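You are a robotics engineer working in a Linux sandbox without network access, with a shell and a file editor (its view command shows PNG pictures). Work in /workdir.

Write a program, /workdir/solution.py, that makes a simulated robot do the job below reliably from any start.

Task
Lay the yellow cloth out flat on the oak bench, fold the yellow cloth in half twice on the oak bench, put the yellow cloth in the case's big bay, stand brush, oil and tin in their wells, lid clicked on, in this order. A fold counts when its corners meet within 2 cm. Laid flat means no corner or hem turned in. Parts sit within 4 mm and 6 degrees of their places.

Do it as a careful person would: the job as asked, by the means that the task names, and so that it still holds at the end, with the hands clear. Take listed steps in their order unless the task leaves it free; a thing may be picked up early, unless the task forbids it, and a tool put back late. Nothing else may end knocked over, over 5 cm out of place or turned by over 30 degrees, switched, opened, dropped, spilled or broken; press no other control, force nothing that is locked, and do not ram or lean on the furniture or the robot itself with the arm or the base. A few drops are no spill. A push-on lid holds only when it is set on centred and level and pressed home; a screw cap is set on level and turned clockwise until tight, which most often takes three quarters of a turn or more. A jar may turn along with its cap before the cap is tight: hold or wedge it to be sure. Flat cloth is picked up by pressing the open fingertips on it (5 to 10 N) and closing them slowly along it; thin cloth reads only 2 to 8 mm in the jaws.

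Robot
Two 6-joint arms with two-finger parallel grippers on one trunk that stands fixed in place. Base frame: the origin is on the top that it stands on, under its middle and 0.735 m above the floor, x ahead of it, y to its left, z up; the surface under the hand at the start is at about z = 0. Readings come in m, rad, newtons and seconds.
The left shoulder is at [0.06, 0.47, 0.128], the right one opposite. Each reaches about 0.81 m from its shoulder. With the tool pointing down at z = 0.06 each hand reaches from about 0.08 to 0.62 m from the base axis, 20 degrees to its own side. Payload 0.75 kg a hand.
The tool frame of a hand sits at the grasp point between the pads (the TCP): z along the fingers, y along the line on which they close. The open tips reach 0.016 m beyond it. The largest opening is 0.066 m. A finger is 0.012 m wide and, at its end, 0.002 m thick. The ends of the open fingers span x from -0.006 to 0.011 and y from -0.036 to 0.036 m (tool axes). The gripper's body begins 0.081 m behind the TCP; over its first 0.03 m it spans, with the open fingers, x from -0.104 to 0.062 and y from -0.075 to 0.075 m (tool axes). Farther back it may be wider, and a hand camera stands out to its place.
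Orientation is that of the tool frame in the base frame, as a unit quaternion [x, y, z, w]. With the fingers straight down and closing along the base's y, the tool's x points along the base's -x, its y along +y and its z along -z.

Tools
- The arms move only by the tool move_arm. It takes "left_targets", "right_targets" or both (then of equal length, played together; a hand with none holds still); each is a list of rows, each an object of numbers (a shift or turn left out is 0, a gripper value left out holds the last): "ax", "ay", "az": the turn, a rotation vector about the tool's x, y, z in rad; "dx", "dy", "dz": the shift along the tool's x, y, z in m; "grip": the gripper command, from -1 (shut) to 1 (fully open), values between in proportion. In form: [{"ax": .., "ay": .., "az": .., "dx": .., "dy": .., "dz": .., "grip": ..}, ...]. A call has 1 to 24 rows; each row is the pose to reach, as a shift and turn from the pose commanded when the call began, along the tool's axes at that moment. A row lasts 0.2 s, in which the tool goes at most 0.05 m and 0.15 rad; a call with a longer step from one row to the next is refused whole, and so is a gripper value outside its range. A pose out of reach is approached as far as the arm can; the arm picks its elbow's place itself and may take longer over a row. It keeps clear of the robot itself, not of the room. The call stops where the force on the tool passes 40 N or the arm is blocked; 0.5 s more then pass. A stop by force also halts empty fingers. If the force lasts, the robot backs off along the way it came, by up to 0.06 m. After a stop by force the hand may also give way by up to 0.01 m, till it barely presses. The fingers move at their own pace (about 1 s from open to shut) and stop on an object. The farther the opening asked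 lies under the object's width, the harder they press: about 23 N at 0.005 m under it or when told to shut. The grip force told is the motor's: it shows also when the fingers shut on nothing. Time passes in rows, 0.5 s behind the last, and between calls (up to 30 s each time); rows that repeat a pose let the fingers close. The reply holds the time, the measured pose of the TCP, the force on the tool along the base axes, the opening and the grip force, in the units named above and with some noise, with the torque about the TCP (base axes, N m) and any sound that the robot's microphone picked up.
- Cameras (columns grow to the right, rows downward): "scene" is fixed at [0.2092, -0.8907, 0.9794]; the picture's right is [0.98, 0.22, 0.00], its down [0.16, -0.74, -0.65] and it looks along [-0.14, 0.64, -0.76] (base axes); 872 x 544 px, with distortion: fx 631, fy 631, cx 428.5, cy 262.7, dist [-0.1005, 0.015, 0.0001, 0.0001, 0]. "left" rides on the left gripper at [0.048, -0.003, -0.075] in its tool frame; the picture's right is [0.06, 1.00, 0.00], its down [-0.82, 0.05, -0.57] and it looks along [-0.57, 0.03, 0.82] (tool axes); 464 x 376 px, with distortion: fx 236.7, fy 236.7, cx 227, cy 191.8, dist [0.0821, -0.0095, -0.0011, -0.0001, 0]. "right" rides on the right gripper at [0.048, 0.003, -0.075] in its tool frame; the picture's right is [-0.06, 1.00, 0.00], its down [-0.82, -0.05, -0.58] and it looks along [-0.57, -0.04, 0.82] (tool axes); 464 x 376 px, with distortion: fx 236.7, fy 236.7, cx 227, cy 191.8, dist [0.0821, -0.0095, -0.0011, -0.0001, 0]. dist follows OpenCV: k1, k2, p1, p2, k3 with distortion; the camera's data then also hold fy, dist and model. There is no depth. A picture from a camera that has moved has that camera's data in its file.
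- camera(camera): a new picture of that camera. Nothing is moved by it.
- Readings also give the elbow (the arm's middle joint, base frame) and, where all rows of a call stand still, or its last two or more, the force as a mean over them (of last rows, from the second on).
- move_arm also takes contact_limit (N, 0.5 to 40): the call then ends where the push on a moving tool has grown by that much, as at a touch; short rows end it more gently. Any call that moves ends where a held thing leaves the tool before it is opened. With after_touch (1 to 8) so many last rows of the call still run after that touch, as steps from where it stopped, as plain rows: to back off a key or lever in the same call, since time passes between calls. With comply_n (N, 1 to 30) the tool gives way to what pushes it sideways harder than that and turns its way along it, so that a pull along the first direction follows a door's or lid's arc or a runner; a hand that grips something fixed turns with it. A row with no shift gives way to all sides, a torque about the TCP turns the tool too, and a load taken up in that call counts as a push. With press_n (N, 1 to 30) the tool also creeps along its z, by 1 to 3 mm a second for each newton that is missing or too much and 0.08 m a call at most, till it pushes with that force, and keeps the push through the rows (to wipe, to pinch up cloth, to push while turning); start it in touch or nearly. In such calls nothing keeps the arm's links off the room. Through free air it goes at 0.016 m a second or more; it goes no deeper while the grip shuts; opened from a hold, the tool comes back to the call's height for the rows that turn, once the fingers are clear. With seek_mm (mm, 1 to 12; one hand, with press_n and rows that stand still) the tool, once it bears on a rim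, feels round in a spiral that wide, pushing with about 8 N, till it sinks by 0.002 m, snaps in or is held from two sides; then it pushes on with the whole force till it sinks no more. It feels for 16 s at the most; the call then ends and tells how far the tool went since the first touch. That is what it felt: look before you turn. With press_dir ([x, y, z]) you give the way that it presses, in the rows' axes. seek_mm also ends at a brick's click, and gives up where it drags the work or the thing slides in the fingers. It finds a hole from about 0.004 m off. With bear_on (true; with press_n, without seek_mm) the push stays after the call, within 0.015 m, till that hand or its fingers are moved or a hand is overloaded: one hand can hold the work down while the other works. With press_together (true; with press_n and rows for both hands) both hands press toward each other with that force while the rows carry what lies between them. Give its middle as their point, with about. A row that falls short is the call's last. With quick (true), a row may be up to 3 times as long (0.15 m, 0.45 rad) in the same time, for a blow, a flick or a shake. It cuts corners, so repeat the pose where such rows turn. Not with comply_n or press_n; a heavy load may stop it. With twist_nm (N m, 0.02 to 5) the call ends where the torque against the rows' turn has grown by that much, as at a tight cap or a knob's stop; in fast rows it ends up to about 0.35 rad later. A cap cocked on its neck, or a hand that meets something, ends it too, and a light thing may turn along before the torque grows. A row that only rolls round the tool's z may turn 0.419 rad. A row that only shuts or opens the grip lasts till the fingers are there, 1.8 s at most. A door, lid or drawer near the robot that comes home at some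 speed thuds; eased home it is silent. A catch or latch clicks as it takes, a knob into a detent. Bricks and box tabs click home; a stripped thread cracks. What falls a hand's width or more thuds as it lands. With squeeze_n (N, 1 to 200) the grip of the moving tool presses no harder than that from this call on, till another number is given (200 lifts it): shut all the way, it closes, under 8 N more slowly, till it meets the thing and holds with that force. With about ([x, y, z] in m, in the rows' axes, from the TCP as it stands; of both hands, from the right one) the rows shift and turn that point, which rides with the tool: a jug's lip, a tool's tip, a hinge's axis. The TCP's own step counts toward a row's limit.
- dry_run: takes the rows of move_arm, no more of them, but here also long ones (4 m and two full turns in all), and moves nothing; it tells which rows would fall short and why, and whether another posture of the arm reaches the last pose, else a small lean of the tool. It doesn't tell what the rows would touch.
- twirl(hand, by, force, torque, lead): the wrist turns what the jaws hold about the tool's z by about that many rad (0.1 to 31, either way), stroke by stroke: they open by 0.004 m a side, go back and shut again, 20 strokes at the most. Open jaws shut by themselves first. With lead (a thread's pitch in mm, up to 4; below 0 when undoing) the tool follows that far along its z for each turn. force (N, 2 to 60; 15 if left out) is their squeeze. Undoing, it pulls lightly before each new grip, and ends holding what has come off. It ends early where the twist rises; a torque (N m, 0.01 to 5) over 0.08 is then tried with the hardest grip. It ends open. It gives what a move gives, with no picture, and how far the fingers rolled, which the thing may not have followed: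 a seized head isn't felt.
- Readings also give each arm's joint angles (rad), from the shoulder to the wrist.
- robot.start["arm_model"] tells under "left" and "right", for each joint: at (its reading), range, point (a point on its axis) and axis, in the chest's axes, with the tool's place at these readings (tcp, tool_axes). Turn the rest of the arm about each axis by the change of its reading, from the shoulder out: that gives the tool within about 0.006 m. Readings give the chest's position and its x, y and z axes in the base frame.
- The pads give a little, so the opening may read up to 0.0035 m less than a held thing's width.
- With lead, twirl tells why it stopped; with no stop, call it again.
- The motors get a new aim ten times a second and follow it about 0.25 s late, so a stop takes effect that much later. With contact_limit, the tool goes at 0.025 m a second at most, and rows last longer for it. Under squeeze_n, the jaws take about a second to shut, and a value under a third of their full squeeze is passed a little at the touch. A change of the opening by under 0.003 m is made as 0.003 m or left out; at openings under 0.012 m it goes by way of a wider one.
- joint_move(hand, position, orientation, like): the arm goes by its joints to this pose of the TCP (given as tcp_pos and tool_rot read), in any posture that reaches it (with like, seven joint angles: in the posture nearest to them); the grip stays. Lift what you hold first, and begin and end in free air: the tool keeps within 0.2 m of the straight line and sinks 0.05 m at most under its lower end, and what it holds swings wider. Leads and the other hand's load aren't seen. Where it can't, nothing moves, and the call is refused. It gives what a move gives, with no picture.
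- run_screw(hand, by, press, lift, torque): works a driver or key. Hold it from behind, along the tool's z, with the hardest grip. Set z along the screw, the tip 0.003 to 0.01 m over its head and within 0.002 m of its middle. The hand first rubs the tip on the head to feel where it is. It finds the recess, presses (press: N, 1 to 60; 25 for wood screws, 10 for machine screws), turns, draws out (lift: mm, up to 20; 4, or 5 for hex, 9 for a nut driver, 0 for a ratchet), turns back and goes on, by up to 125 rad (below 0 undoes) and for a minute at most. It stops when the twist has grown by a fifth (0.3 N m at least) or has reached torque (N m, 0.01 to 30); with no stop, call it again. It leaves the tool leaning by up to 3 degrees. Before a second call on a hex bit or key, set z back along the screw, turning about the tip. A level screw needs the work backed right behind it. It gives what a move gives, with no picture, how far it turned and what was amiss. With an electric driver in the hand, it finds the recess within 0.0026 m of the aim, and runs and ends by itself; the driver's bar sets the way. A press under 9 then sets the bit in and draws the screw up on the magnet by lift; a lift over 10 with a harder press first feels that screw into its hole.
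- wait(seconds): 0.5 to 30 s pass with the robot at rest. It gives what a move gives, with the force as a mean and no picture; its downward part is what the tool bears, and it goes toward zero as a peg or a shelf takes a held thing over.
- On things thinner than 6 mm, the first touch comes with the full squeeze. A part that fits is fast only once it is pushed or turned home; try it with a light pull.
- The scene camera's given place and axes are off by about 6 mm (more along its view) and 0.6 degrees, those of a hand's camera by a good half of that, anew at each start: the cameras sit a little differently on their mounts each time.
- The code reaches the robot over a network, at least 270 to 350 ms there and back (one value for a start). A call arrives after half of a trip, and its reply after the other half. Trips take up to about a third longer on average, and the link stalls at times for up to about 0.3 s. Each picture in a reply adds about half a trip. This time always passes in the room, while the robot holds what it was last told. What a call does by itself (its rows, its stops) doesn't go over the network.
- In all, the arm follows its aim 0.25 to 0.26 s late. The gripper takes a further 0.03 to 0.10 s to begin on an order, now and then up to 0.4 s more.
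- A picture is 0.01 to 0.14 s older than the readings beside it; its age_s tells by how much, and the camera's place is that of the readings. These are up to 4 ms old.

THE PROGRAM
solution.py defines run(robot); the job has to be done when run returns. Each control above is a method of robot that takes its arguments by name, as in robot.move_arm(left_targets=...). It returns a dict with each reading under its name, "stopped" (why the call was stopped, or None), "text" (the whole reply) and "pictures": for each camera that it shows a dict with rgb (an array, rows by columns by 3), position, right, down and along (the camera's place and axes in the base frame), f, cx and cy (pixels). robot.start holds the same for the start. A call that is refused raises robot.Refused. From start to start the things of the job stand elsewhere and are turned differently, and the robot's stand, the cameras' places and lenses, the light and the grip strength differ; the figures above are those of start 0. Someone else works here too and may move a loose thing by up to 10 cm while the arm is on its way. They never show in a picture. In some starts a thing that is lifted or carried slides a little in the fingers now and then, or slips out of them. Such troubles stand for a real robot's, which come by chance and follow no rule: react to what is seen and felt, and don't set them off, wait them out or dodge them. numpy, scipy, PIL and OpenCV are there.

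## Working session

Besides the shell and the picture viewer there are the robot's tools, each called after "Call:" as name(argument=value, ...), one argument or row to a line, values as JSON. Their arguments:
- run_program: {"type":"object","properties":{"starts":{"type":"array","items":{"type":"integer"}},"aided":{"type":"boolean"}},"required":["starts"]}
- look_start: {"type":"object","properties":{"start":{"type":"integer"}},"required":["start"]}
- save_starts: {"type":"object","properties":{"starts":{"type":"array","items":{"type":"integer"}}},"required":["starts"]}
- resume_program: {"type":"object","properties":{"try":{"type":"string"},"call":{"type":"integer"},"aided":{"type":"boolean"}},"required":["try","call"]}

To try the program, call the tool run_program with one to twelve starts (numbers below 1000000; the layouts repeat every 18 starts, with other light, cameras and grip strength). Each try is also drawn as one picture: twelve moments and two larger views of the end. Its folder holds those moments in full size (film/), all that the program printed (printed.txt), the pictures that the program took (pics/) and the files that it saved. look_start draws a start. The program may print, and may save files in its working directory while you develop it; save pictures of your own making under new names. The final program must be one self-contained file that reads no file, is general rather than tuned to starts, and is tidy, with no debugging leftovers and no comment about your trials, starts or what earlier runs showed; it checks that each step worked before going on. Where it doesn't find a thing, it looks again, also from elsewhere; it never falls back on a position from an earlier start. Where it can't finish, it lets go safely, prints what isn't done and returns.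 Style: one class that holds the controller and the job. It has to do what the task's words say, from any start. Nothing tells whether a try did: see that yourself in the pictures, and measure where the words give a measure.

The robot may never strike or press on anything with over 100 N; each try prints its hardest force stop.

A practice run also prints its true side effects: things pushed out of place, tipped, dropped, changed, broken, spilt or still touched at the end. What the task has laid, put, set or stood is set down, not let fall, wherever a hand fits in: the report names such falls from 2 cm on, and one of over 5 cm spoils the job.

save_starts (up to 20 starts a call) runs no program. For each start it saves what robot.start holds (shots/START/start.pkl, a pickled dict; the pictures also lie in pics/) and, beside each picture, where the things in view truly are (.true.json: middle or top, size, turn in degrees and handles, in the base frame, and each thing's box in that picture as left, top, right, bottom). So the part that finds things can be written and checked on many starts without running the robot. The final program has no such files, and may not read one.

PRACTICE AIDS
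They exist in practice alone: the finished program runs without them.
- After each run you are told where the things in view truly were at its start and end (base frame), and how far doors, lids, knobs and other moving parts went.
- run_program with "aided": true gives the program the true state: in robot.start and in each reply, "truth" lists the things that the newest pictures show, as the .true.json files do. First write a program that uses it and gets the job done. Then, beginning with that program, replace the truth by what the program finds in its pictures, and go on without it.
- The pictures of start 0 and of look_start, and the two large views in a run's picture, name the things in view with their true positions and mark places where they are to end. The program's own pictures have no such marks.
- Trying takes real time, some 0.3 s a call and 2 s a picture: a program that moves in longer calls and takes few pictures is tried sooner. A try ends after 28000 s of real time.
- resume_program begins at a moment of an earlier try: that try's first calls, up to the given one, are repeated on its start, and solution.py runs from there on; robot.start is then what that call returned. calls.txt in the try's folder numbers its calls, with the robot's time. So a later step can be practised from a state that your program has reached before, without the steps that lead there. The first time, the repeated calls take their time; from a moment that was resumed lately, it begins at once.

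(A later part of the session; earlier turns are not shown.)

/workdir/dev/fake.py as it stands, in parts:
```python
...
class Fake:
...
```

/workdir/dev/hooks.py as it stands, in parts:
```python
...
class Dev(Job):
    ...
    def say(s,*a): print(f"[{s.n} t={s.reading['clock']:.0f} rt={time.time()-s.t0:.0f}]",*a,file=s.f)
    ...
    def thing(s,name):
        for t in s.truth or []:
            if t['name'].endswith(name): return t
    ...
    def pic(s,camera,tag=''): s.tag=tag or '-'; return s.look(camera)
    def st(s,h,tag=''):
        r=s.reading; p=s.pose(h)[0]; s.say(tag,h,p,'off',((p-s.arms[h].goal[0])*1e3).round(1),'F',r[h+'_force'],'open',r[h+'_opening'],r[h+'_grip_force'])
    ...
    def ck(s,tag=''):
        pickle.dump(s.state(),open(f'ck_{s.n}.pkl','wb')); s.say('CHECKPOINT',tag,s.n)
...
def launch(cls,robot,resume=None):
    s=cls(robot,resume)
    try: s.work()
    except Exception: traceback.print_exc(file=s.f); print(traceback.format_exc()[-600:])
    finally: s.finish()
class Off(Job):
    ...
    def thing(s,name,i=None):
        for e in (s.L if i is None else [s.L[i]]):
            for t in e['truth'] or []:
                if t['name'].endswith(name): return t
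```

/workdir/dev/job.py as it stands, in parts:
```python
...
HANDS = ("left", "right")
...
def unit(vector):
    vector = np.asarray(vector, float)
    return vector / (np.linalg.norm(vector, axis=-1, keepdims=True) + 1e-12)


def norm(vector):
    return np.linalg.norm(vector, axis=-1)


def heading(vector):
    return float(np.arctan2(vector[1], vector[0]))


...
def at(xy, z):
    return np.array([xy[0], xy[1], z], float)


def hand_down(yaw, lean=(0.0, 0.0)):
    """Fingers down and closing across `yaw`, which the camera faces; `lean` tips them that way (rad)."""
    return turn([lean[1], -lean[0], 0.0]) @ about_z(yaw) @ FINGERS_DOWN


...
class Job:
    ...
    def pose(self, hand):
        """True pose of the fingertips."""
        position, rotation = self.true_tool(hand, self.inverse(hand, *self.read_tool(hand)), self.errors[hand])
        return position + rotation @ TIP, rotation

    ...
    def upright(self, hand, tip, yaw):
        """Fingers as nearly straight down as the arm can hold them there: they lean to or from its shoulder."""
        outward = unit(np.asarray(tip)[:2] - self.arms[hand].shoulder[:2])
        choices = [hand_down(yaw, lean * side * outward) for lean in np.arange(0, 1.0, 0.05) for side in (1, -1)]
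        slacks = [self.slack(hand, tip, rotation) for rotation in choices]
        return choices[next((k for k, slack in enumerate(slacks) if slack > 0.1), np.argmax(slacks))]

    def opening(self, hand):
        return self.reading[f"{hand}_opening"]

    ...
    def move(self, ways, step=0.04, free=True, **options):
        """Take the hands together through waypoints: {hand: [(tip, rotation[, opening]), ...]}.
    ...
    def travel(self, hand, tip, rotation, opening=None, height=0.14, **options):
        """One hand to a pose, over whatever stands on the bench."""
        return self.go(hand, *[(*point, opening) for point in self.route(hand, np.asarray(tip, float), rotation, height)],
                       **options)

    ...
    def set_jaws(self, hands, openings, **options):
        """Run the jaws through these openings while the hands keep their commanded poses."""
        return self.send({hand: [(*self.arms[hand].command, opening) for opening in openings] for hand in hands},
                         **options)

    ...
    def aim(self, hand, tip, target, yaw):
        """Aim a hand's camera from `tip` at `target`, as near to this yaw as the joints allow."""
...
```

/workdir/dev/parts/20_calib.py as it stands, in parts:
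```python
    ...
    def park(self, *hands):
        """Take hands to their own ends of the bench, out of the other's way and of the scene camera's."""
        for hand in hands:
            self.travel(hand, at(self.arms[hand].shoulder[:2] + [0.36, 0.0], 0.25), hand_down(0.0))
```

```bash
cd /workdir; for k in 2 3 7; do echo == $k; grep -v "force on the tool changed\|pic.*pinched\|case\| left \[.*\]$\| right \[.*\]$\|scene \[" runs/010_start$k/log.txt | cut -c1-130; done; python3 dev/show.py 2,3,7 all 7 280
```

```text
== 2
[5 t=4 rt=6]   pic 0 scene - ([[0.175, 0.096, 0.001], [0.123, 0.018, 0.001], [0.254, -0.007, 0.001], [0.268, 0.199, 0.002]], 0.3)
[5 t=4 rt=6] left yaw -0.5415676053918449 -0.7853981633974484
[7 t=11 rt=12] touch left [0.2569 0.1761 0.0049] off [ 2.3 -0.6 16.9] F [-0.3, 0.7, 3.4] open 0.04 0.6
[8 t=19 rt=37] closed left [0.2589 0.1728 0.0053] off [ 4.3 -3.9 17.3] F [1.0, -3.6, 10.0] open 0.002 8.3
[10 t=21 rt=45] lift left [0.2564 0.1759 0.0128] off [ 1.8 -0.9 -2.2] F [-0.1, 0.3, -5.0] open 0.002 7.7
[11 t=21 rt=47] right yaw 0.6794138054078482 0.7853981633974483
[13 t=28 rt=69] touch right [0.2362 0.0143 0.0071] off [-1.5  1.  19.1] F [0.3, 1.5, 1.9] open 0.04 0.1
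[14 t=32 rt=82] closed right [0.2363 0.0144 0.007 ] off [-1.4  1.2 19. ] F [-1.3, -5.7, 5.8] open 0.0027 19.7
[16 t=34 rt=92] lift right [0.2349 0.0117 0.009 ] off [-2.8 -1.5 -6. ] F [-0.8, -1.7, -3.5] open 0.0025 20.3
[18 t=38 rt=108]  left [0.3016 0.1255 0.3323] off [ 1.6  3.3 -7.7] F [-5.7, 9.1, -9.0] open 0.002 8.4
[18 t=38 rt=108]  right [ 0.2987 -0.0421  0.3411] off [-1.3  0.1  1.1] F [0.1, 0.2, -4.8] open 0.0025 20.3
[19 t=39 rt=114] taut left [0.3025 0.1249 0.3288] off [   2.5 -115.1  -11.2] F [-3.8, 6.8, -6.6] open 0.002 7.8
[19 t=39 rt=114] taut right [ 0.2976 -0.0427  0.3428] off [ -2.4 117.3   2.8] F [2.9, 6.0, 6.6] open 0.0025 19.7
[19 t=39 rt=114] span 0.16824400087000477
[20 t=39 rt=116]   pic 3 scene taut ([[0.27, 0.133, 0.041], [0.262, 0.001, 0.1], [0.303, -0.027, 0.326], [0.309, 0.131, 0.318]], 0
[21 t=42 rt=124]  left [0.1027 0.1191 0.3292] off [ 2.7  1.  -0.8] F [3.2, -3.4, 2.9] open 0.002 7.6
[21 t=42 rt=124]  right [ 0.1003 -0.0444  0.3455] off [ 0.3 -6.3 15.5] F [-2.5, -15.2, -5.5] open 0.0025 19.7
[22 t=47 rt=145]  left [0.4647 0.1353 0.0045] off [ 4.7 17.2 -3.5] F [-7.2, 16.7, 0.6] open 0.002 8.0
[22 t=47 rt=145]  right [ 0.4699 -0.0321  0.0235] off [ 9.9  6.  15.5] F [-11.7, -17.2, 7.5] open 0.0025 20.0
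[23 t=47 rt=149]   pic 4 scene laid ([[0.197, 0.17, 0.001], [0.238, 0.018, 0.002], [0.474, -0.024, 0.003], [0.471, 0.142, 0.0]], 0
[27 t=56 rt=171]   pic 5 left result ([[0.195, 0.169, 0.001], [0.236, 0.017, 0.002], [0.512, -0.039, 0.001], [0.475, 0.157, 0.001]
[28 t=56 rt=173]   pic 6 scene result ([[0.195, 0.169, 0.001], [0.236, 0.017, 0.002], [0.512, -0.039, 0.001], [0.475, 0.157, 0.001
[28 t=56 rt=173] CHECKPOINT spread 28
[28 t=56 rt=173] left yaw -2.2191283158821573 -2.356194490192345
[30 t=63 rt=180] touch left [0.2111 0.1448 0.005 ] off [-4.6 -8.5 17. ] F [0.0, -1.1, 1.7] open 0.037 0.0
[31 t=71 rt=200] closed left [0.2124 0.1424 0.0051] off [ -3.3 -10.9  17.1] F [-1.1, 0.7, 7.9] open 0.0 6.6
[33 t=74 rt=206] lift left [0.2133 0.1498 0.0109] off [-2.4 -3.5 -4.1] F [1.3, -2.8, -4.1] open 0.0 6.8
[34 t=74 rt=208]   pic 7 left miss ([[0.196, 0.17, 0.001], [0.229, 0.024, 0.002], [0.508, -0.043, 0.001], [0.481, 0.164, 0.001]], 
[36 t=78 rt=213] touch left [0.2213 0.1459 0.0048] off [-0.8 -2.6 16.8] F [-0.1, -1.2, 1.9] open 0.055 0.0
[37 t=87 rt=236] closed left [0.2217 0.1458 0.0047] off [-0.4 -2.7 16.7] F [-2.2, 3.5, 8.9] open 0.0032 2.5
[39 t=90 rt=245] lift left [0.2203 0.149  0.0125] off [-1.8  0.6 -2.5] F [1.9, -4.1, -3.9] open 0.002 19.7
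[40 t=90 rt=246] right yaw 1.7851917944104887 2.3561944901923444
[41 t=95 rt=257]    ! ['right hand out of reach, approached as far as the arm can: row 17 (row 17: the arm would meet the other ar
[42 t=96 rt=261]    ! ['right hand out of reach, approached as far as the arm can: row 2 (row 2: the arm would meet the other arm;
[42 t=96 rt=261] touch right [0.2788 0.0172 0.1052] off [ 17.4  -5.3 117.2] F [-2.1, -20.8, -0.5] open 0.0395 0.0
[43 t=97 rt=263]    ! ["right hand out of reach, approached as far as the arm can: row 1 (row 1: the arm would meet the robot's bo
[43 t=97 rt=263] closed right [0.2791 0.0174 0.1052] off [ 17.7  -5.2 117.2] F [-3.2, -23.6, -0.4] open 0.0395 0.0
[44 t=99 rt=267]    ! ['the left forearm leant on something, up to 15 N']
[45 t=100 rt=269]    ! ['right hand out of reach, approached as far as the arm can: row 1 (row 1: the arm would meet the other arm
[45 t=100 rt=269] lift right [0.281  0.0211 0.1028] off [19.6 -1.4 87.8] F [8.2, -8.8, 12.8] open 0.0 15.9
[46 t=100 rt=272]   pic 9 right miss ([[0.219, 0.169, 0.002], [0.211, 0.047, 0.002], [0.489, -0.046, 0.001], [0.473, 0.18, 0.001]]
[47 t=102 rt=276]    ! ['right hand out of reach, approached as far as the arm can: row 1 (row 1: the arm would meet the other arm
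[48 t=103 rt=279]    ! ['right hand out of reach, approached as far as the arm can: row 2 (row 2: the arm would meet the other arm
[48 t=103 rt=279] touch right [0.2806 0.0217 0.1024] off [ 11.4  -2.6 114.4] F [5.5, -11.1, 10.1] open 0.0553 0.0
[49 t=104 rt=281]    ! ["right hand out of reach, approached as far as the arm can: row 2 (row 2: the arm would meet the robot's b
[49 t=104 rt=281] closed right [0.2803 0.0216 0.1023] off [ 11.1  -2.7 114.3] F [4.4, -11.2, 10.8] open 0.0553 0.0
[50 t=106 rt=285]    ! ['the left forearm leant on something, up to 17 N']
[51 t=107 rt=289]    ! ['right hand out of reach, approached as far as the arm can: row 1 (row 1: the arm would meet the other arm
[51 t=107 rt=289] lift right [0.2801 0.0226 0.1017] off [10.9 -1.6 86.7] F [7.3, -6.2, 12.1] open 0.0 14.5
Traceback (most recent call last):
  File "/workdir/dev/hooks.py", line 62, in launch
    try: s.work()
         ~~~~~~^^
  File "solution.py", line 43, in work
    s.spread({h:C[k]+0.026*along(D[h]) for h,k in zip(HANDS,pair)},D,c)
    ~~~~~~~~^^^^^^^^^^^^^^^^^^^^^^^^^^^^^^^^^^^^^^^^^^^^^^^^^^^^^^^^^^^
  File "solution.py", line 22, in spread
    s.pic(h,'miss'); assert s.pinch(h,P[h]+0.008*along(D[h]),yaw,0.055)
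                            ~~~~~~~^^^^^^^^^^^^^^^^^^^^^^^^^^^^^^^^^^^^
AssertionError
[51 t=107 rt=289] END
== 3
[5 t=5 rt=7]   pic 0 scene - ([[0.139, 0.078, 0.001], [0.138, -0.014, 0.001], [0.257, 0.028, 0.001], [0.238, 0.2, 0.001]], 0.28)
[5 t=5 rt=7] left yaw -0.3040009393401444 -0.7853981633974481
[7 t=11 rt=14] touch left [0.232  0.1724 0.0078] off [ 1.7 -2.8 19.8] F [0.4, -0.1, 4.6] open 0.04 0.6
[8 t=15 rt=25] closed left [0.2332 0.1707 0.008 ] off [ 3.  -4.5 20. ] F [-0.5, 0.7, 9.5] open 0.002 26.3
[10 t=17 rt=31] lift left [0.2318 0.1734 0.0131] off [ 1.6 -1.8 -1.9] F [0.5, 1.1, -4.9] open 0.0018 26.5
[11 t=17 rt=34] right yaw 1.2944690518198314 0.7853981633974483
[12 t=22 rt=46]    ! ['right hand out of reach, approached as far as the arm can: row 17 (row 17: the arm would meet the other arm
[13 t=23 rt=50] touch right [0.2411 0.0275 0.1027] off [  9.1  -7.6 114.7] F [2.8, 8.9, 3.0] open 0.04 0.0
[14 t=27 rt=61] closed right [0.2411 0.0278 0.0828] off [ 9.1 -7.3 94.8] F [2.3, 5.1, 3.5] open 0.0 22.3
[16 t=29 rt=68]    ! ['right hand out of reach, approached as far as the arm can: row 1 (row 1: the arm would meet the other arm; 
[16 t=29 rt=68] lift right [0.2408 0.0276 0.0822] off [ 8.8 -7.5 67.2] F [1.7, 5.0, 3.4] open 0.0 22.9
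[17 t=29 rt=71]   pic 2 right miss ([[0.132, 0.079, 0.001], [0.138, -0.014, 0.001], [0.257, 0.028, 0.001], [0.23, 0.182, 0.001]], 
[18 t=31 rt=74]    ! ['right hand out of reach, approached as far as the arm can: row 2 (row 2: the arm would meet the other arm; 
[19 t=32 rt=78]    ! ['right hand out of reach, approached as far as the arm can: row 2 (row 2: the arm would meet the other arm; 
[19 t=32 rt=78] touch right [0.2347 0.0333 0.1071] off [ 10.4  -4.  119.1] F [-1.0, -6.0, -2.2] open 0.0545 0.1
[20 t=34 rt=80]    ! ["right hand out of reach, approached as far as the arm can: row 1 (row 1: the arm would meet the robot's bod
[20 t=34 rt=80] closed right [0.2347 0.0338 0.1072] off [ 10.4  -3.5 119.2] F [1.9, 3.0, 1.7] open 0.0545 0.0
[22 t=36 rt=89]    ! ['right hand out of reach, approached as far as the arm can: row 1 (row 1: the arm would meet the other arm; 
[22 t=36 rt=89] lift right [0.2338 0.0348 0.1057] off [ 9.5 -2.5 90.7] F [-0.7, -4.1, -1.2] open 0.0 22.4
Traceback (most recent call last):
  File "/workdir/dev/hooks.py", line 62, in launch
    try: s.work()
         ~~~~~~^^
  File "solution.py", line 43, in work
    s.spread({h:C[k]+0.026*along(D[h]) for h,k in zip(HANDS,pair)},D,c)
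    ~~~~~~~~^^^^^^^^^^^^^^^^^^^^^^^^^^^^^^^^^^^^^^^^^^^^^^^^^^^^^^^^^^^
  File "solution.py", line 22, in spread
    s.pic(h,'miss'); assert s.pinch(h,P[h]+0.008*along(D[h]),yaw,0.055)
                            ~~~~~~~^^^^^^^^^^^^^^^^^^^^^^^^^^^^^^^^^^^^
AssertionError
[22 t=36 rt=89] END
== 7
[5 t=6 rt=7]   pic 0 scene - ([[0.174, 0.025, 0.001], [0.156, -0.068, 0.001], [0.34, -0.016, 0.001], [0.203, 0.177, 0.001]], 0.37)
[5 t=6 rt=7] left yaw 0.05549850524571642 -0.7853981633974483
[7 t=12 rt=13] touch left [0.2044 0.1495 0.0041] off [-0.1 -1.5 16.1] F [0.1, 1.3, 1.4] open 0.0399 0.0
[8 t=21 rt=39] closed left [0.2058 0.1472 0.0041] off [ 1.3 -3.9 16.1] F [-1.1, 0.7, 11.6] open 0.0018 32.4
[10 t=23 rt=45] lift left [0.2046 0.1497 0.0134] off [ 0.2 -1.4 -1.6] F [-0.5, 0.0, -5.2] open 0.0018 33.4
[11 t=23 rt=47] right yaw 1.3331840129294255 0.7853981633974481
[13 t=30 rt=65] touch right [ 0.3156 -0.0076  0.006 ] off [ 0.9  2.3 18. ] F [-1.2, -1.6, 1.4] open 0.0399 0.1
[14 t=34 rt=76] closed right [ 0.3163 -0.0042  0.0057] off [ 1.6  5.7 17.7] F [3.4, 7.9, 12.6] open 0.0084 27.9
[16 t=36 rt=84] lift right [ 0.3148 -0.0074  0.0103] off [ 0.   2.5 -4.7] F [-0.7, -2.1, -4.9] open 0.0021 8.1
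[18 t=40 rt=96]  left [0.2994 0.1365 0.3329] off [-0.6 -1.  -7.1] F [-6.5, 8.4, -8.4] open 0.0018 32.8
[18 t=40 rt=96]  right [ 0.2988 -0.059   0.3346] off [-1.2 -1.4 -5.4] F [-2.9, -5.4, -7.7] open 0.0021 7.9
[19 t=41 rt=102] taut left [0.3    0.138  0.3331] off [  -0.  -102.    -6.9] F [-3.6, 5.0, -6.6] open 0.0018 32.4
[19 t=41 rt=102] taut right [ 0.2981 -0.0619  0.3386] off [-1.9 98.1 -1.4] F [-5.2, -8.6, -9.3] open 0.0021 8.4
[19 t=41 rt=102] span 0.2000283237460018
[20 t=41 rt=104]   pic 3 scene taut ([[0.296, 0.194, 0.068], [0.288, -0.062, 0.047], [0.313, -0.06, 0.33], [0.306, 0.142, 0.322]],
[21 t=44 rt=110]  left [0.0992 0.1316 0.3295] off [-0.8 -2.4 -0.5] F [2.2, -9.8, 5.6] open 0.0018 32.9
[21 t=44 rt=110]  right [ 0.0982 -0.0585  0.3325] off [-1.8 -4.5  2.5] F [-0.3, -12.4, -11.1] open 0.0021 8.0
[22 t=49 rt=126]  left [0.4592 0.1396 0.0127] off [-0.8  5.5  4.7] F [-8.5, 7.5, 0.0] open 0.0018 32.8
[22 t=49 rt=126]  right [ 0.4609 -0.0532  0.0084] off [0.9 0.8 0.4] F [-12.8, -13.1, -0.6] open 0.0021 8.3
[23 t=49 rt=129]   pic 4 scene laid ([[0.191, 0.204, 0.007], [0.194, -0.105, 0.001], [0.476, -0.055, 0.001], [0.466, 0.143, 0.002]
[27 t=57 rt=145]   pic 5 left result ([[0.191, 0.204, 0.006], [0.194, -0.105, 0.001], [0.49, -0.076, 0.001], [0.485, 0.158, 0.001]
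[28 t=57 rt=147]   pic 6 scene result ([[0.191, 0.204, 0.006], [0.194, -0.105, 0.001], [0.49, -0.076, 0.001], [0.485, 0.158, 0.001
[28 t=57 rt=147] CHECKPOINT spread 28
[28 t=57 rt=147] left yaw -2.397970812770141 -2.356194490192345
[30 t=65 rt=156] touch left [0.2074 0.185  0.0044] off [-1.2  0.2 16.4] F [-1.4, 2.1, -0.1] open 0.0395 0.0
[31 t=73 rt=174] closed left [0.2082 0.1836 0.0043] off [-0.4 -1.2 16.3] F [-0.3, -1.9, 10.5] open 0.0 15.5
[33 t=76 rt=180] lift left [0.2081 0.1862 0.0137] off [-0.5  1.4 -1.3] F [-0.3, -0.9, -6.5] open 0.0 15.2
[34 t=76 rt=182]   pic 7 left miss ([[0.188, 0.207, 0.003], [0.189, -0.098, 0.001], [0.49, -0.077, 0.002], [0.485, 0.177, 0.001]],
[36 t=80 rt=187] touch left [0.214  0.1782 0.0043] off [ 0.  -0.7 16.3] F [0.5, 0.5, 1.1] open 0.0546 0.1
[37 t=84 rt=199] closed left [0.2147 0.1772 0.0042] off [ 0.7 -1.8 16.2] F [0.8, -1.4, 5.5] open 0.0021 12.2
[39 t=86 rt=206] lift left [0.2135 0.1798 0.0158] off [-0.5  0.9  0.8] F [0.7, -0.3, -5.6] open 0.0021 11.4
[40 t=86 rt=208] right yaw 2.359607446223883 2.356194490192345
[42 t=94 rt=231] touch right [ 0.2136 -0.0843  0.0052] off [ 1.3  2.2 17.2] F [-0.6, -0.4, 2.3] open 0.0403 1.1
[43 t=97 rt=242] closed right [ 0.2154 -0.0801  0.005 ] off [ 3.   6.5 17. ] F [1.3, 1.6, 7.3] open 0.0018 32.5
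[45 t=100 rt=249] lift right [ 0.2144 -0.0836  0.0133] off [ 2.   3.  -1.7] F [0.1, -0.4, -5.4] open 0.0014 32.8
[47 t=103 rt=261]  left [0.2999 0.1692 0.3347] off [-0.1 -6.5 -5.3] F [-4.9, 6.3, -7.2] open 0.0021 12.0
[47 t=103 rt=261]  right [ 0.3011 -0.0986  0.3403] off [ 1.1 -2.9  0.3] F [-7.4, -8.6, -10.5] open 0.0014 32.5
[48 t=105 rt=265] taut left [0.2997 0.1692 0.3355] off [ -0.3 -70.8  -4.5] F [2.3, -5.1, 4.6] open 0.0024 11.7
[48 t=105 rt=265] taut right [ 0.3013 -0.0993  0.341 ] off [ 1.3 60.7  1. ] F [-6.9, -8.8, -11.8] open 0.0014 32.8
[48 t=105 rt=265] span 0.26850333231176815
[49 t=105 rt=267]   pic 10 scene taut ([[0.3, 0.175, 0.321], [0.265, -0.091, 0.325], [0.314, -0.098, 0.083], [0.304, 0.199, 0.098]
[50 t=107 rt=275]  left [0.4995 0.1705 0.3308] off [-0.5  2.2  0.8] F [-7.4, 4.1, -4.7] open 0.0021 11.2
[50 t=107 rt=275]  right [ 0.498  -0.0913  0.33  ] off [-2. -3.  0.] F [-11.1, -9.0, -8.0] open 0.0014 32.9
[51 t=112 rt=290]  left [0.1399 0.1747 0.0104] off [-0.1  6.5  2.4] F [-0.2, -0.7, 4.2] open 0.0021 11.4
[51 t=112 rt=290]  right [ 0.1421 -0.0826  0.0122] off [2.1 5.7 4.2] F [0.6, 1.8, 3.7] open 0.0014 32.7
[52 t=112 rt=294]   pic 11 scene laid ([[0.138, 0.176, 0.0], [0.106, -0.082, 0.001], [0.4, -0.081, 0.007], [0.388, 0.219, 0.001]],
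[56 t=122 rt=310]   pic 12 left result ([[0.128, 0.211, 0.001], [0.093, -0.084, 0.001], [0.4, -0.081, 0.007], [0.388, 0.219, 0.001
[57 t=122 rt=312]   pic 13 scene result ([[0.128, 0.211, 0.001], [0.093, -0.084, 0.001], [0.4, -0.081, 0.007], [0.388, 0.219, 0.00
[57 t=122 rt=312] CHECKPOINT spread 57
[57 t=122 rt=312] END
```

View /workdir/tmp/a.png

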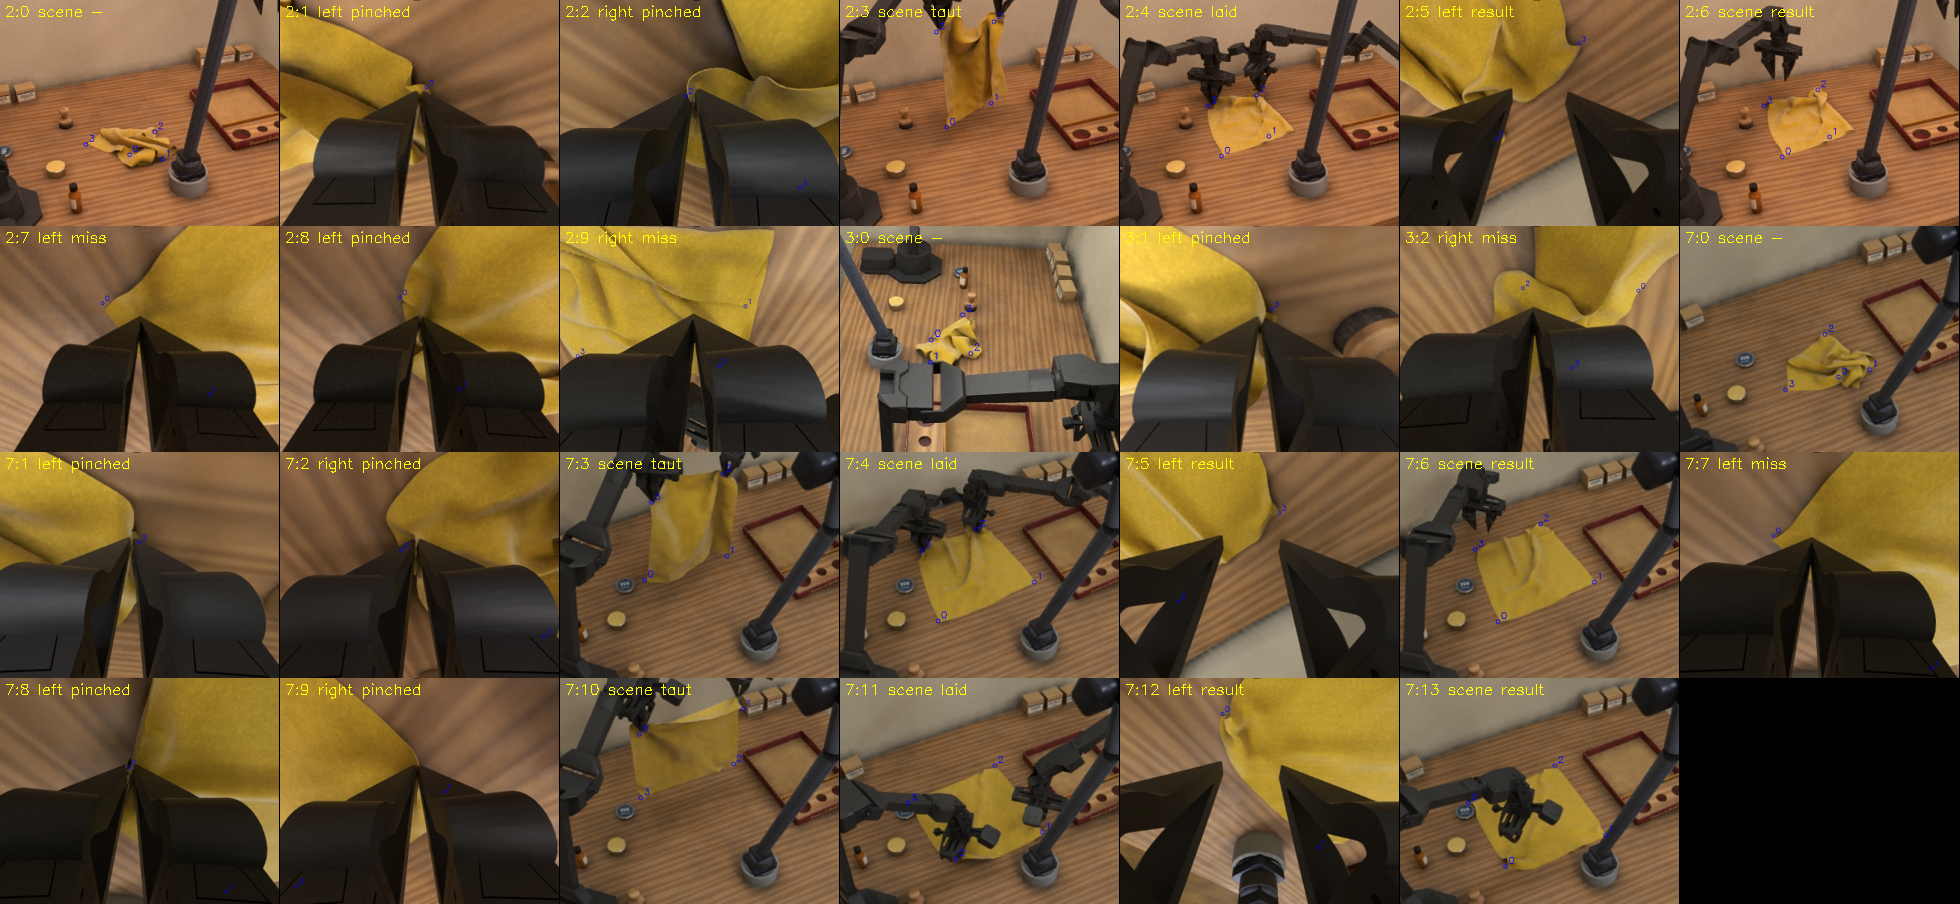

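```bash
cd /workdir
cat > solution.py <<'E'
import sys; sys.path.insert(0,'/workdir/dev')
from hooks import *
class Exp(Dev):
    def C(s,tag=''):
        t=s.thing('cloth'); s.say('CLOTH',tag,t['own_corners'],t['lies_open'],t['top_z'],{k:v for k,v in t.items() if k not in('name','centre','corners','top_z','own_corners','lies_open','box')}); return np.array(t['own_corners'])[:,:2]
    def pinch(s,h,xy,yaw,opening=0.055,press=8):
        R=s.upright(h,at(xy,0.0),yaw)
        s.travel(h,at(xy,0.025),R,opening,height=0.08)
        r=s.go(h,(at(xy,-0.012),R),step=0.006,contact_limit=4); s.st(h,'touch')
        s.set_jaws([h],[opening]*2+list(np.linspace(opening,0,8))+[0]*2,press_n=press); s.st(h,'closed')
        s.go(h,(at(xy,0.012),R),(at(xy,0.012),R)); s.st(h,'lift')
        return s.opening(h)>0.001
    def wipe(s,h,a,b,yaw):
        R=s.upright(h,at(a,0.0),yaw)
        s.travel(h,at(a,0.025),R,0.0,height=0.08)
        s.go(h,(at(a,-0.012),R),step=0.006,contact_limit=3); s.st(h,'touch'); z=s.pose(h)[0][2]
        s.go(h,(at(a,z),R),(at(a,z),R),(at(b,z),R),step=0.01,press_n=3,free=False); s.st(h,'wiped')
        s.go(h,(at(b,0.06),R))
    def work(s):
        s.pic('scene'); C=s.C()
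        d=unit(np.array([-1,.3])); s.wipe('left',C[0]+0.025*unit(C[2]-C[0]),C[0]+0.025*unit(C[2]-C[0])+0.04*d,-1.57); s.pic('left','wiped'); C=s.C()
        u=unit(C[2]+C[3]-C[0]-C[1]); P={'left':(C[0]+C[3])/2,'right':(C[1]+C[2])/2}; v=unit(P['left']-P['right'])
        P['left']=P['left']-0.02*v; P['right']=P['right']+0.02*v
        yaws={'left':heading(u)-np.pi/2,'right':heading(u)+np.pi/2}
        for h in HANDS: s.pinch(h,P[h],yaws[h]); s.pic(h,'pinched'); s.C()
        mid=(P['left']+P['right'])/2; half=norm(P['left']-P['right'])/2
        def both(x,z,lean):
            return {h:(at([x,0.04+g*half],z),hand_down(-g*np.pi/2,(lean,0))) for h,g in zip(HANDS,(1,-1))}
        def go(L,**k): return s.move({h:[l[h] for l in L] for h in HANDS},**k)
        go([both(mid[0],0.19,0),both(0.42,0.18,0)],step=0.025); s.pic('scene','hang'); s.C()
        go([both(0.38,0.13,0.2),both(0.29,0.04,0.5),both(0.24,0.012,0.5)],step=0.015); s.pic('scene','laid'); s.C(); s.st('left'); s.st('right')
        s.set_jaws(HANDS,[0.02,0.02]); s.C('opened')
        go([both(0.22,0.045,0.5),both(0.22,0.12,0.0)],step=0.015); s.C('free')
        s.park('right'); s.aim('left',[.3,.12,.25],[.3,.08,0],-1.57); s.pic('left','result'); s.pic('scene','result'); C=s.C()
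        s.ck('fold1')
        far=(C.mean(0)); P=far-[0.075,0]
        s.park('left')
        s.pinch('right',P,0.0,0.06); s.pic('right','pinched'); s.C()
        s.go('right',(at(P,0.19),hand_down(0.0)),step=0.025); s.pic('scene','hang'); s.C(); s.st('right')
        s.go('right',*[(at(P+[0,y],z),hand_down(0.0,(0,l))) for y,z,l in ((0.05,0.18,0.2),(0.01,0.13,0.3),(-0.08,0.04,0.5),(-0.13,0.015,0.5))],step=0.015); s.pic('scene','laid'); s.C()
        s.set_jaws(['right'],[0.025,0.025])
        s.go('right',(at(P+[0,-.15],0.05),hand_down(0,(0,.5))),(at(P+[0,-.15],0.12),hand_down(0))); s.C('free')
        s.park('right'); s.aim('left',[.3,.08,.2],[.3,.0,0],-1.57); s.pic('left','result'); s.pic('scene','result'); C=s.C()
        s.ck('fold2')
def run(robot): launch(Exp,robot,'/workdir/runs/010_start7/ck_57.pkl')
E
cat > dev/t10.py <<'E'
import sys; sys.path.insert(0,'/workdir/dev'); sys.path.insert(0,'/workdir')
from fake import *
import solution
os.chdir('/workdir/tmp')
solution.Exp.calibrate_on=lambda s,h,L:[s.aim(h,*x) for x in L]
solution.Exp.cal=solution.Exp.calibrate
solution.run(Fake(int(sys.argv[1]) if len(sys.argv)>1 else 7))
print(open('log.txt').read()[-150:])
E
python3 dev/t10.py
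```

```text
.001], [0.156, -0.068, 0.001], [0.34, -0.016, 0.001], [0.203, 0.177, 0.001]] 0.37 0.047 {}
[119 t=186 rt=1] CHECKPOINT fold2 119
[119 t=186 rt=1] END
```

Call:
resume_program(
  try="010_start7",
  call=57,
  aided=true,
)

```text
start 7: the program ran to its end; ended at 221 s after 43 calls; force stops 0; side effects: none; picture: runs/011_start7/film.png
truly, at the start (base frame, m): yellow cloth middle [0.212, 0.015, 0.014], its own corners [[0.174, 0.025, 0.001], [0.156, -0.068, 0.001], [0.34, -0.016, 0.001], [0.203, 0.177, 0.001]], 37% lying open; oak bench top [0.225, 0.035, 0.0], turned -90.0 degrees; case's big bay top [0.287, -0.29, 0.005], turned -90.0 degrees; small wax tin middle [0.245, 0.31, 0.013], turned -106.0 degrees; small oil bottle middle [0.242, 0.413, 0.04], turned 41.0 degrees; round polish brush middle [0.06, 0.328, 0.032], turned -37.0 degrees; small wax tin lid middle [0.359, 0.243, 0.006], turned 74.0 degrees; small carton of corners middle [0.59, -0.481, 0.025], turned -86.0 degrees; small carton of zip pulls middle [0.59, -0.403, 0.029], turned -90.0 degrees; small carton of sliders middle [0.59, -0.325, 0.033], turned -93.0 degrees; care case middle [0.24, -0.29, 0.016], turned -90.0 degrees; small carton of toggles middle [0.59, 0.331, 0.025], turned -85.0 degrees
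truly, at the end (base frame, m): yellow cloth middle [0.305, 0.03, 0.004], its own corners [[0.395, 0.173, 0.001], [0.361, -0.105, 0.001], [0.382, -0.117, 0.007], [0.362, 0.189, 0.001]], 48% lying open; oak bench top [0.225, 0.035, 0.0], turned -90.0 degrees; case's big bay top [0.287, -0.29, 0.005], turned -90.0 degrees; small wax tin middle [0.245, 0.31, 0.013], turned -106.0 degrees; small oil bottle middle [0.242, 0.413, 0.04], turned 41.0 degrees; round polish brush middle [0.06, 0.328, 0.032], turned -37.0 degrees; small wax tin lid middle [0.359, 0.243, 0.006], turned 74.0 degrees; small carton of corners middle [0.59, -0.481, 0.025], turned -86.0 degrees; small carton of zip pulls middle [0.59, -0.403, 0.029], turned -90.0 degrees; small carton of sliders middle [0.59, -0.325, 0.033], turned -93.0 degrees; care case middle [0.24, -0.29, 0.016], turned -90.0 degrees; small carton of toggles middle [0.59, 0.331, 0.025], turned -85.0 degrees
```

```bash
cd /workdir; grep -v "force on the tool changed\|  pic" runs/011_start7/log.txt | cut -c1-160;  python3 dev/show.py 7 all 5 390
```

```text
[58 t=123 rt=2] CLOTH  [[0.128, 0.211, 0.001], [0.093, -0.084, 0.001], [0.4, -0.081, 0.007], [0.388, 0.219, 0.001]] 0.94 0.025 {}
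[60 t=129 rt=9] touch left [0.1452 0.1926 0.0044] off [ 0.2 -0.1 16.4] F [-0.1, -0.8, 1.6] open 0.0 24.3
[61 t=131 rt=15] wiped left [0.1089 0.2003 0.0045] off [ 2.1 -3.9  0.1] F [2.9, -6.6, 1.3] open 0.0 24.6
[63 t=132 rt=20] CLOTH  [[0.088, 0.218, 0.001], [0.092, -0.089, 0.001], [0.396, -0.066, 0.007], [0.368, 0.233, 0.013]] 0.95 0.017 {}
[65 t=137 rt=25] touch left [0.2295 0.2034 0.0047] off [ 0.4 -2.1 16.7] F [-2.2, 0.2, 0.5] open 0.0546 0.0
[66 t=142 rt=40] closed left [0.2323 0.1999 0.0045] off [ 3.2 -5.6 16.5] F [-1.9, 2.5, 12.7] open 0.0018 33.1
[67 t=143 rt=44] lift left [0.2303 0.2022 0.0073] off [ 1.2 -3.3 -4.7] F [4.2, -5.0, -4.1] open 0.0018 33.2
[68 t=143 rt=46] CLOTH  [[0.085, 0.223, 0.002], [0.091, -0.087, 0.001], [0.398, -0.061, 0.007], [0.349, 0.238, 0.013]] 0.92 0.019 {}
[70 t=151 rt=67] touch right [ 0.2396 -0.0545  0.0062] off [-3.3  3.1 18.2] F [-1.3, -5.9, -1.0] open 0.0553 0.1
[71 t=160 rt=98] closed right [ 0.2422 -0.0473  0.0062] off [-0.8 10.3 18.2] F [-0.2, 0.7, 11.7] open 0.0063 14.6
[72 t=162 rt=104] lift right [ 0.2417 -0.0504  0.0099] off [-1.2  7.2 -2.1] F [-5.0, -7.2, -0.4] open 0.0018 32.9
[73 t=162 rt=106] CLOTH  [[0.079, 0.214, 0.005], [0.116, -0.094, 0.001], [0.381, -0.071, 0.007], [0.349, 0.233, 0.013]] 0.87 0.02 {}
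[75 t=167 rt=124] CLOTH  [[0.411, 0.177, 0.017], [0.391, -0.119, 0.053], [0.434, -0.122, 0.052], [0.414, 0.184, 0.052]] 0.13 0.186 {}
[77 t=172 rt=146] CLOTH  [[0.397, 0.18, 0.001], [0.359, -0.095, 0.001], [0.378, -0.11, 0.007], [0.363, 0.198, 0.001]] 0.47 0.026 {}
[77 t=172 rt=146]  left [0.2408 0.1709 0.0135] off [ 0.8 -0.8  1.5] F [0.4, -3.0, 3.7] open 0.0018 33.0
[77 t=172 rt=146]  right [ 0.2431 -0.0868  0.0125] off [3.1 4.9 0.5] F [0.7, 4.9, 3.3] open 0.0018 33.1
[78 t=174 rt=153] CLOTH opened [[0.397, 0.18, 0.001], [0.358, -0.096, 0.001], [0.378, -0.109, 0.007], [0.363, 0.197, 0.001]] 0.47 0.02 {}
[79 t=176 rt=161] CLOTH free [[0.397, 0.18, 0.001], [0.358, -0.096, 0.001], [0.378, -0.109, 0.007], [0.363, 0.197, 0.001]] 0.48 0.021 {}
[83 t=183 rt=170] CLOTH  [[0.397, 0.18, 0.001], [0.358, -0.096, 0.001], [0.378, -0.109, 0.007], [0.363, 0.197, 0.001]] 0.48 0.021 {}
[83 t=183 rt=170] CHECKPOINT fold1 83
[86 t=194 rt=179] touch right [0.2934 0.0449 0.0274] off [-5.6  1.9 39.4] F [0.6, 1.9, -2.2] open 0.0595 0.0
[87 t=197 rt=186] closed right [0.2931 0.049  0.0126] off [-5.9  6.  24.6] F [3.8, 7.9, 2.0] open 0.0 25.7
[88 t=198 rt=189] lift right [0.2953 0.0479 0.0087] off [-3.7  4.9 -3.3] F [-7.9, -14.0, -0.9] open 0.0 26.1
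[89 t=198 rt=191] CLOTH  [[0.397, 0.18, 0.001], [0.358, -0.096, 0.001], [0.378, -0.109, 0.007], [0.363, 0.197, 0.001]] 0.48 0.021 {}
[91 t=201 rt=201] CLOTH  [[0.396, 0.18, 0.001], [0.358, -0.096, 0.001], [0.378, -0.109, 0.007], [0.362, 0.197, 0.001]] 0.48 0.021 {}
[91 t=201 rt=201]  right [0.2862 0.0155 0.1779] off [-12.8 -27.5 -12.1] F [7.9, 15.8, 4.8] open 0.0 26.0
[94 t=208 rt=212] CLOTH  [[0.396, 0.18, 0.001], [0.358, -0.096, 0.001], [0.379, -0.109, 0.007], [0.362, 0.197, 0.001]] 0.48 0.021 {}
[96 t=212 rt=225] CLOTH free [[0.395, 0.173, 0.001], [0.361, -0.105, 0.001], [0.382, -0.117, 0.007], [0.362, 0.189, 0.001]] 0.48 0.02 {}
[100 t=220 rt=237] CLOTH  [[0.395, 0.173, 0.001], [0.361, -0.105, 0.001], [0.382, -0.117, 0.007], [0.362, 0.189, 0.001]] 0.48 0.02 {}
[100 t=220 rt=237] CHECKPOINT fold2 100
[100 t=220 rt=237] END
```

View /workdir/tmp/a.png

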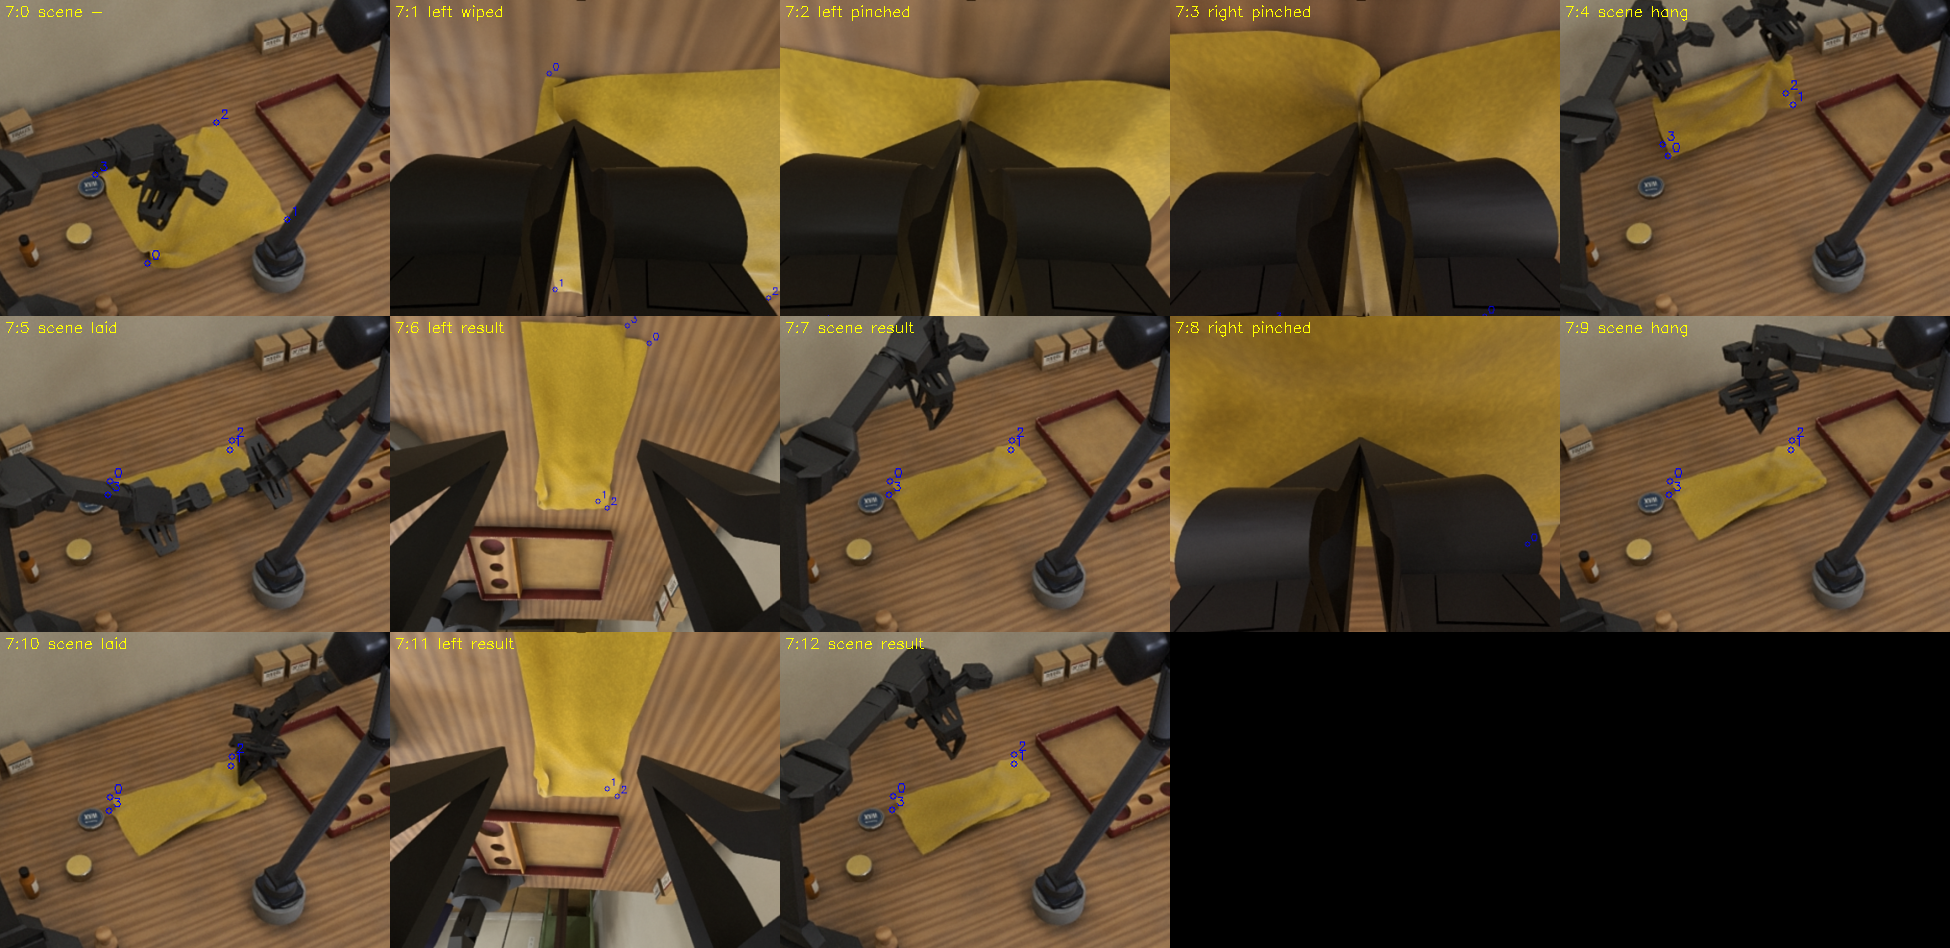

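```bash
cd /workdir; cat > solution.py <<'E'
import sys; sys.path.insert(0,'/workdir/dev')
from hooks import *
class Exp(Dev):
    def C(s,tag=''):
        t=s.thing('cloth'); s.say('CLOTH',tag,(np.array(t['own_corners'])*1000).round().astype(int).tolist(),t['lies_open'],t['top_z']); return np.array(t['own_corners'])[:,:2]
    def pdir(s,h,R):
        out=unit(s.pose(h)[0][:2]-s.arms[h].shoulder[:2]); return (s.arms[h].command[1].T@unit(at(-0.3*out,-1))).tolist()
    def pinch(s,h,xy,yaw,opening=0.055,press=8):
        R=s.upright(h,at(xy,0.0),yaw)
        s.travel(h,at(xy,0.025),R,opening,height=0.08)
        r=s.go(h,(at(xy,0.008),R),step=0.006); s.st(h,'near')
        s.set_jaws([h],[opening]*6,press_n=press,press_dir=s.pdir(h,R)); s.st(h,'pressed')
        s.set_jaws([h],list(np.linspace(opening,0,8))[1:]+[0],press_n=press,press_dir=s.pdir(h,R)); s.st(h,'closed')
        s.go(h,(at(xy,0.012),R),(at(xy,0.012),R)); s.st(h,'lift')
        return s.opening(h)>0.001
    def wipe(s,h,a,b,yaw,f=3):
        R=s.upright(h,at(a,0.0),yaw)
        s.travel(h,at(a,0.025),R,0.0,height=0.08)
        s.go(h,(at(a,0.007),R),step=0.006); s.st(h,'near'); z=0.007
        s.go(h,*[(at(a,z),R)]*4,(at(b,z),R),step=0.005,press_n=f,free=False); s.st(h,'wiped')
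        s.go(h,(at(b,0.06),R))
    def work(s):
        C=s.C()
        s.wipe('left',C[3]+[-0.025,-0.025],C[3]+[-0.005,-0.025],-1.57,2); s.pic('left','wiped'); C=s.C()
        P=C.mean(0)-[0.075,0]
        s.pinch('left',P,0.0,0.06); s.pic('left','pinched'); s.C()
        s.go('left',(at(P,0.19),hand_down(0.0)),step=0.025); s.pic('scene','hang'); s.C(); s.st('left')
        s.go('left',*[(at(P+[0,y],z),hand_down(0.0,(0,-l))) for y,z,l in ((-0.1,0.18,0.2),(-0.06,0.13,0.3),(0.03,0.04,0.5),(0.08,0.015,0.5))],step=0.015); s.pic('scene','laid'); s.C()
        s.set_jaws(['left'],[0.025,0.025])
        s.go('left',(at(P+[0,.1],0.05),hand_down(0,(0,-.5))),(at(P+[0,.1],0.12),hand_down(0))); s.C('free')
        s.aim('left',[.3,.08,.2],[.3,.05,0],-1.57); s.pic('left','result'); s.pic('scene','result'); C=s.C()
        s.ck('fold2')
def run(robot): launch(Exp,robot,'/workdir/runs/011_start7/ck_83.pkl')
E
python3 dev/t10.py; grep -c . runs/011_start7/calls.txt; head -3 runs/011_start7/calls.txt | cut -c1-150;  tail -2 runs/011_start7/calls.txt | cut -c1-150
```

```text
 t=104 rt=0] CLOTH  [[174, 25, 1], [156, -68, 1], [340, -16, 1], [203, 177, 1]] 0.37 0.047
[117 t=104 rt=0] CHECKPOINT fold2 117
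[117 t=104 rt=0] END

100
1 0.9 s joint_move
2 2.0 s joint_move
3 4.6 s move_arm
99 220.2 s camera
100 220.7 s camera
```

Call:
resume_program(
  try="011_start7",
  call=83,
  aided=true,
)

```text
start 7: the program ran to its end; ended at 225 s after 21 calls; force stops 0; side effects: none; picture: runs/012_start7/film.png
truly, at the start (base frame, m): yellow cloth middle [0.212, 0.015, 0.014], its own corners [[0.174, 0.025, 0.001], [0.156, -0.068, 0.001], [0.34, -0.016, 0.001], [0.203, 0.177, 0.001]], 37% lying open; oak bench top [0.225, 0.035, 0.0], turned -90.0 degrees; case's big bay top [0.287, -0.29, 0.005], turned -90.0 degrees; small wax tin middle [0.245, 0.31, 0.013], turned -106.0 degrees; small oil bottle middle [0.242, 0.413, 0.04], turned 41.0 degrees; round polish brush middle [0.06, 0.328, 0.032], turned -37.0 degrees; small wax tin lid middle [0.359, 0.243, 0.006], turned 74.0 degrees; small carton of corners middle [0.59, -0.481, 0.025], turned -86.0 degrees; small carton of zip pulls middle [0.59, -0.403, 0.029], turned -90.0 degrees; small carton of sliders middle [0.59, -0.325, 0.033], turned -93.0 degrees; care case middle [0.24, -0.29, 0.016], turned -90.0 degrees; small carton of toggles middle [0.59, 0.331, 0.025], turned -85.0 degrees
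truly, at the end (base frame, m): yellow cloth middle [0.321, 0.058, 0.013], its own corners [[0.417, 0.002, 0.002], [0.394, -0.001, 0.007], [0.343, -0.001, 0.015], [0.377, -0.01, 0.004]], 23% lying open; oak bench top [0.225, 0.035, 0.0], turned -90.0 degrees; case's big bay top [0.287, -0.29, 0.005], turned -90.0 degrees; small wax tin middle [0.245, 0.31, 0.013], turned -106.0 degrees; small oil bottle middle [0.242, 0.413, 0.04], turned 41.0 degrees; round polish brush middle [0.06, 0.328, 0.032], turned -37.0 degrees; small wax tin lid middle [0.359, 0.243, 0.006], turned 74.0 degrees; small carton of corners middle [0.59, -0.481, 0.025], turned -86.0 degrees; small carton of zip pulls middle [0.59, -0.403, 0.029], turned -90.0 degrees; small carton of sliders middle [0.59, -0.325, 0.033], turned -93.0 degrees; care case middle [0.24, -0.29, 0.016], turned -90.0 degrees; small carton of toggles middle [0.59, 0.331, 0.025], turned -85.0 degrees
```

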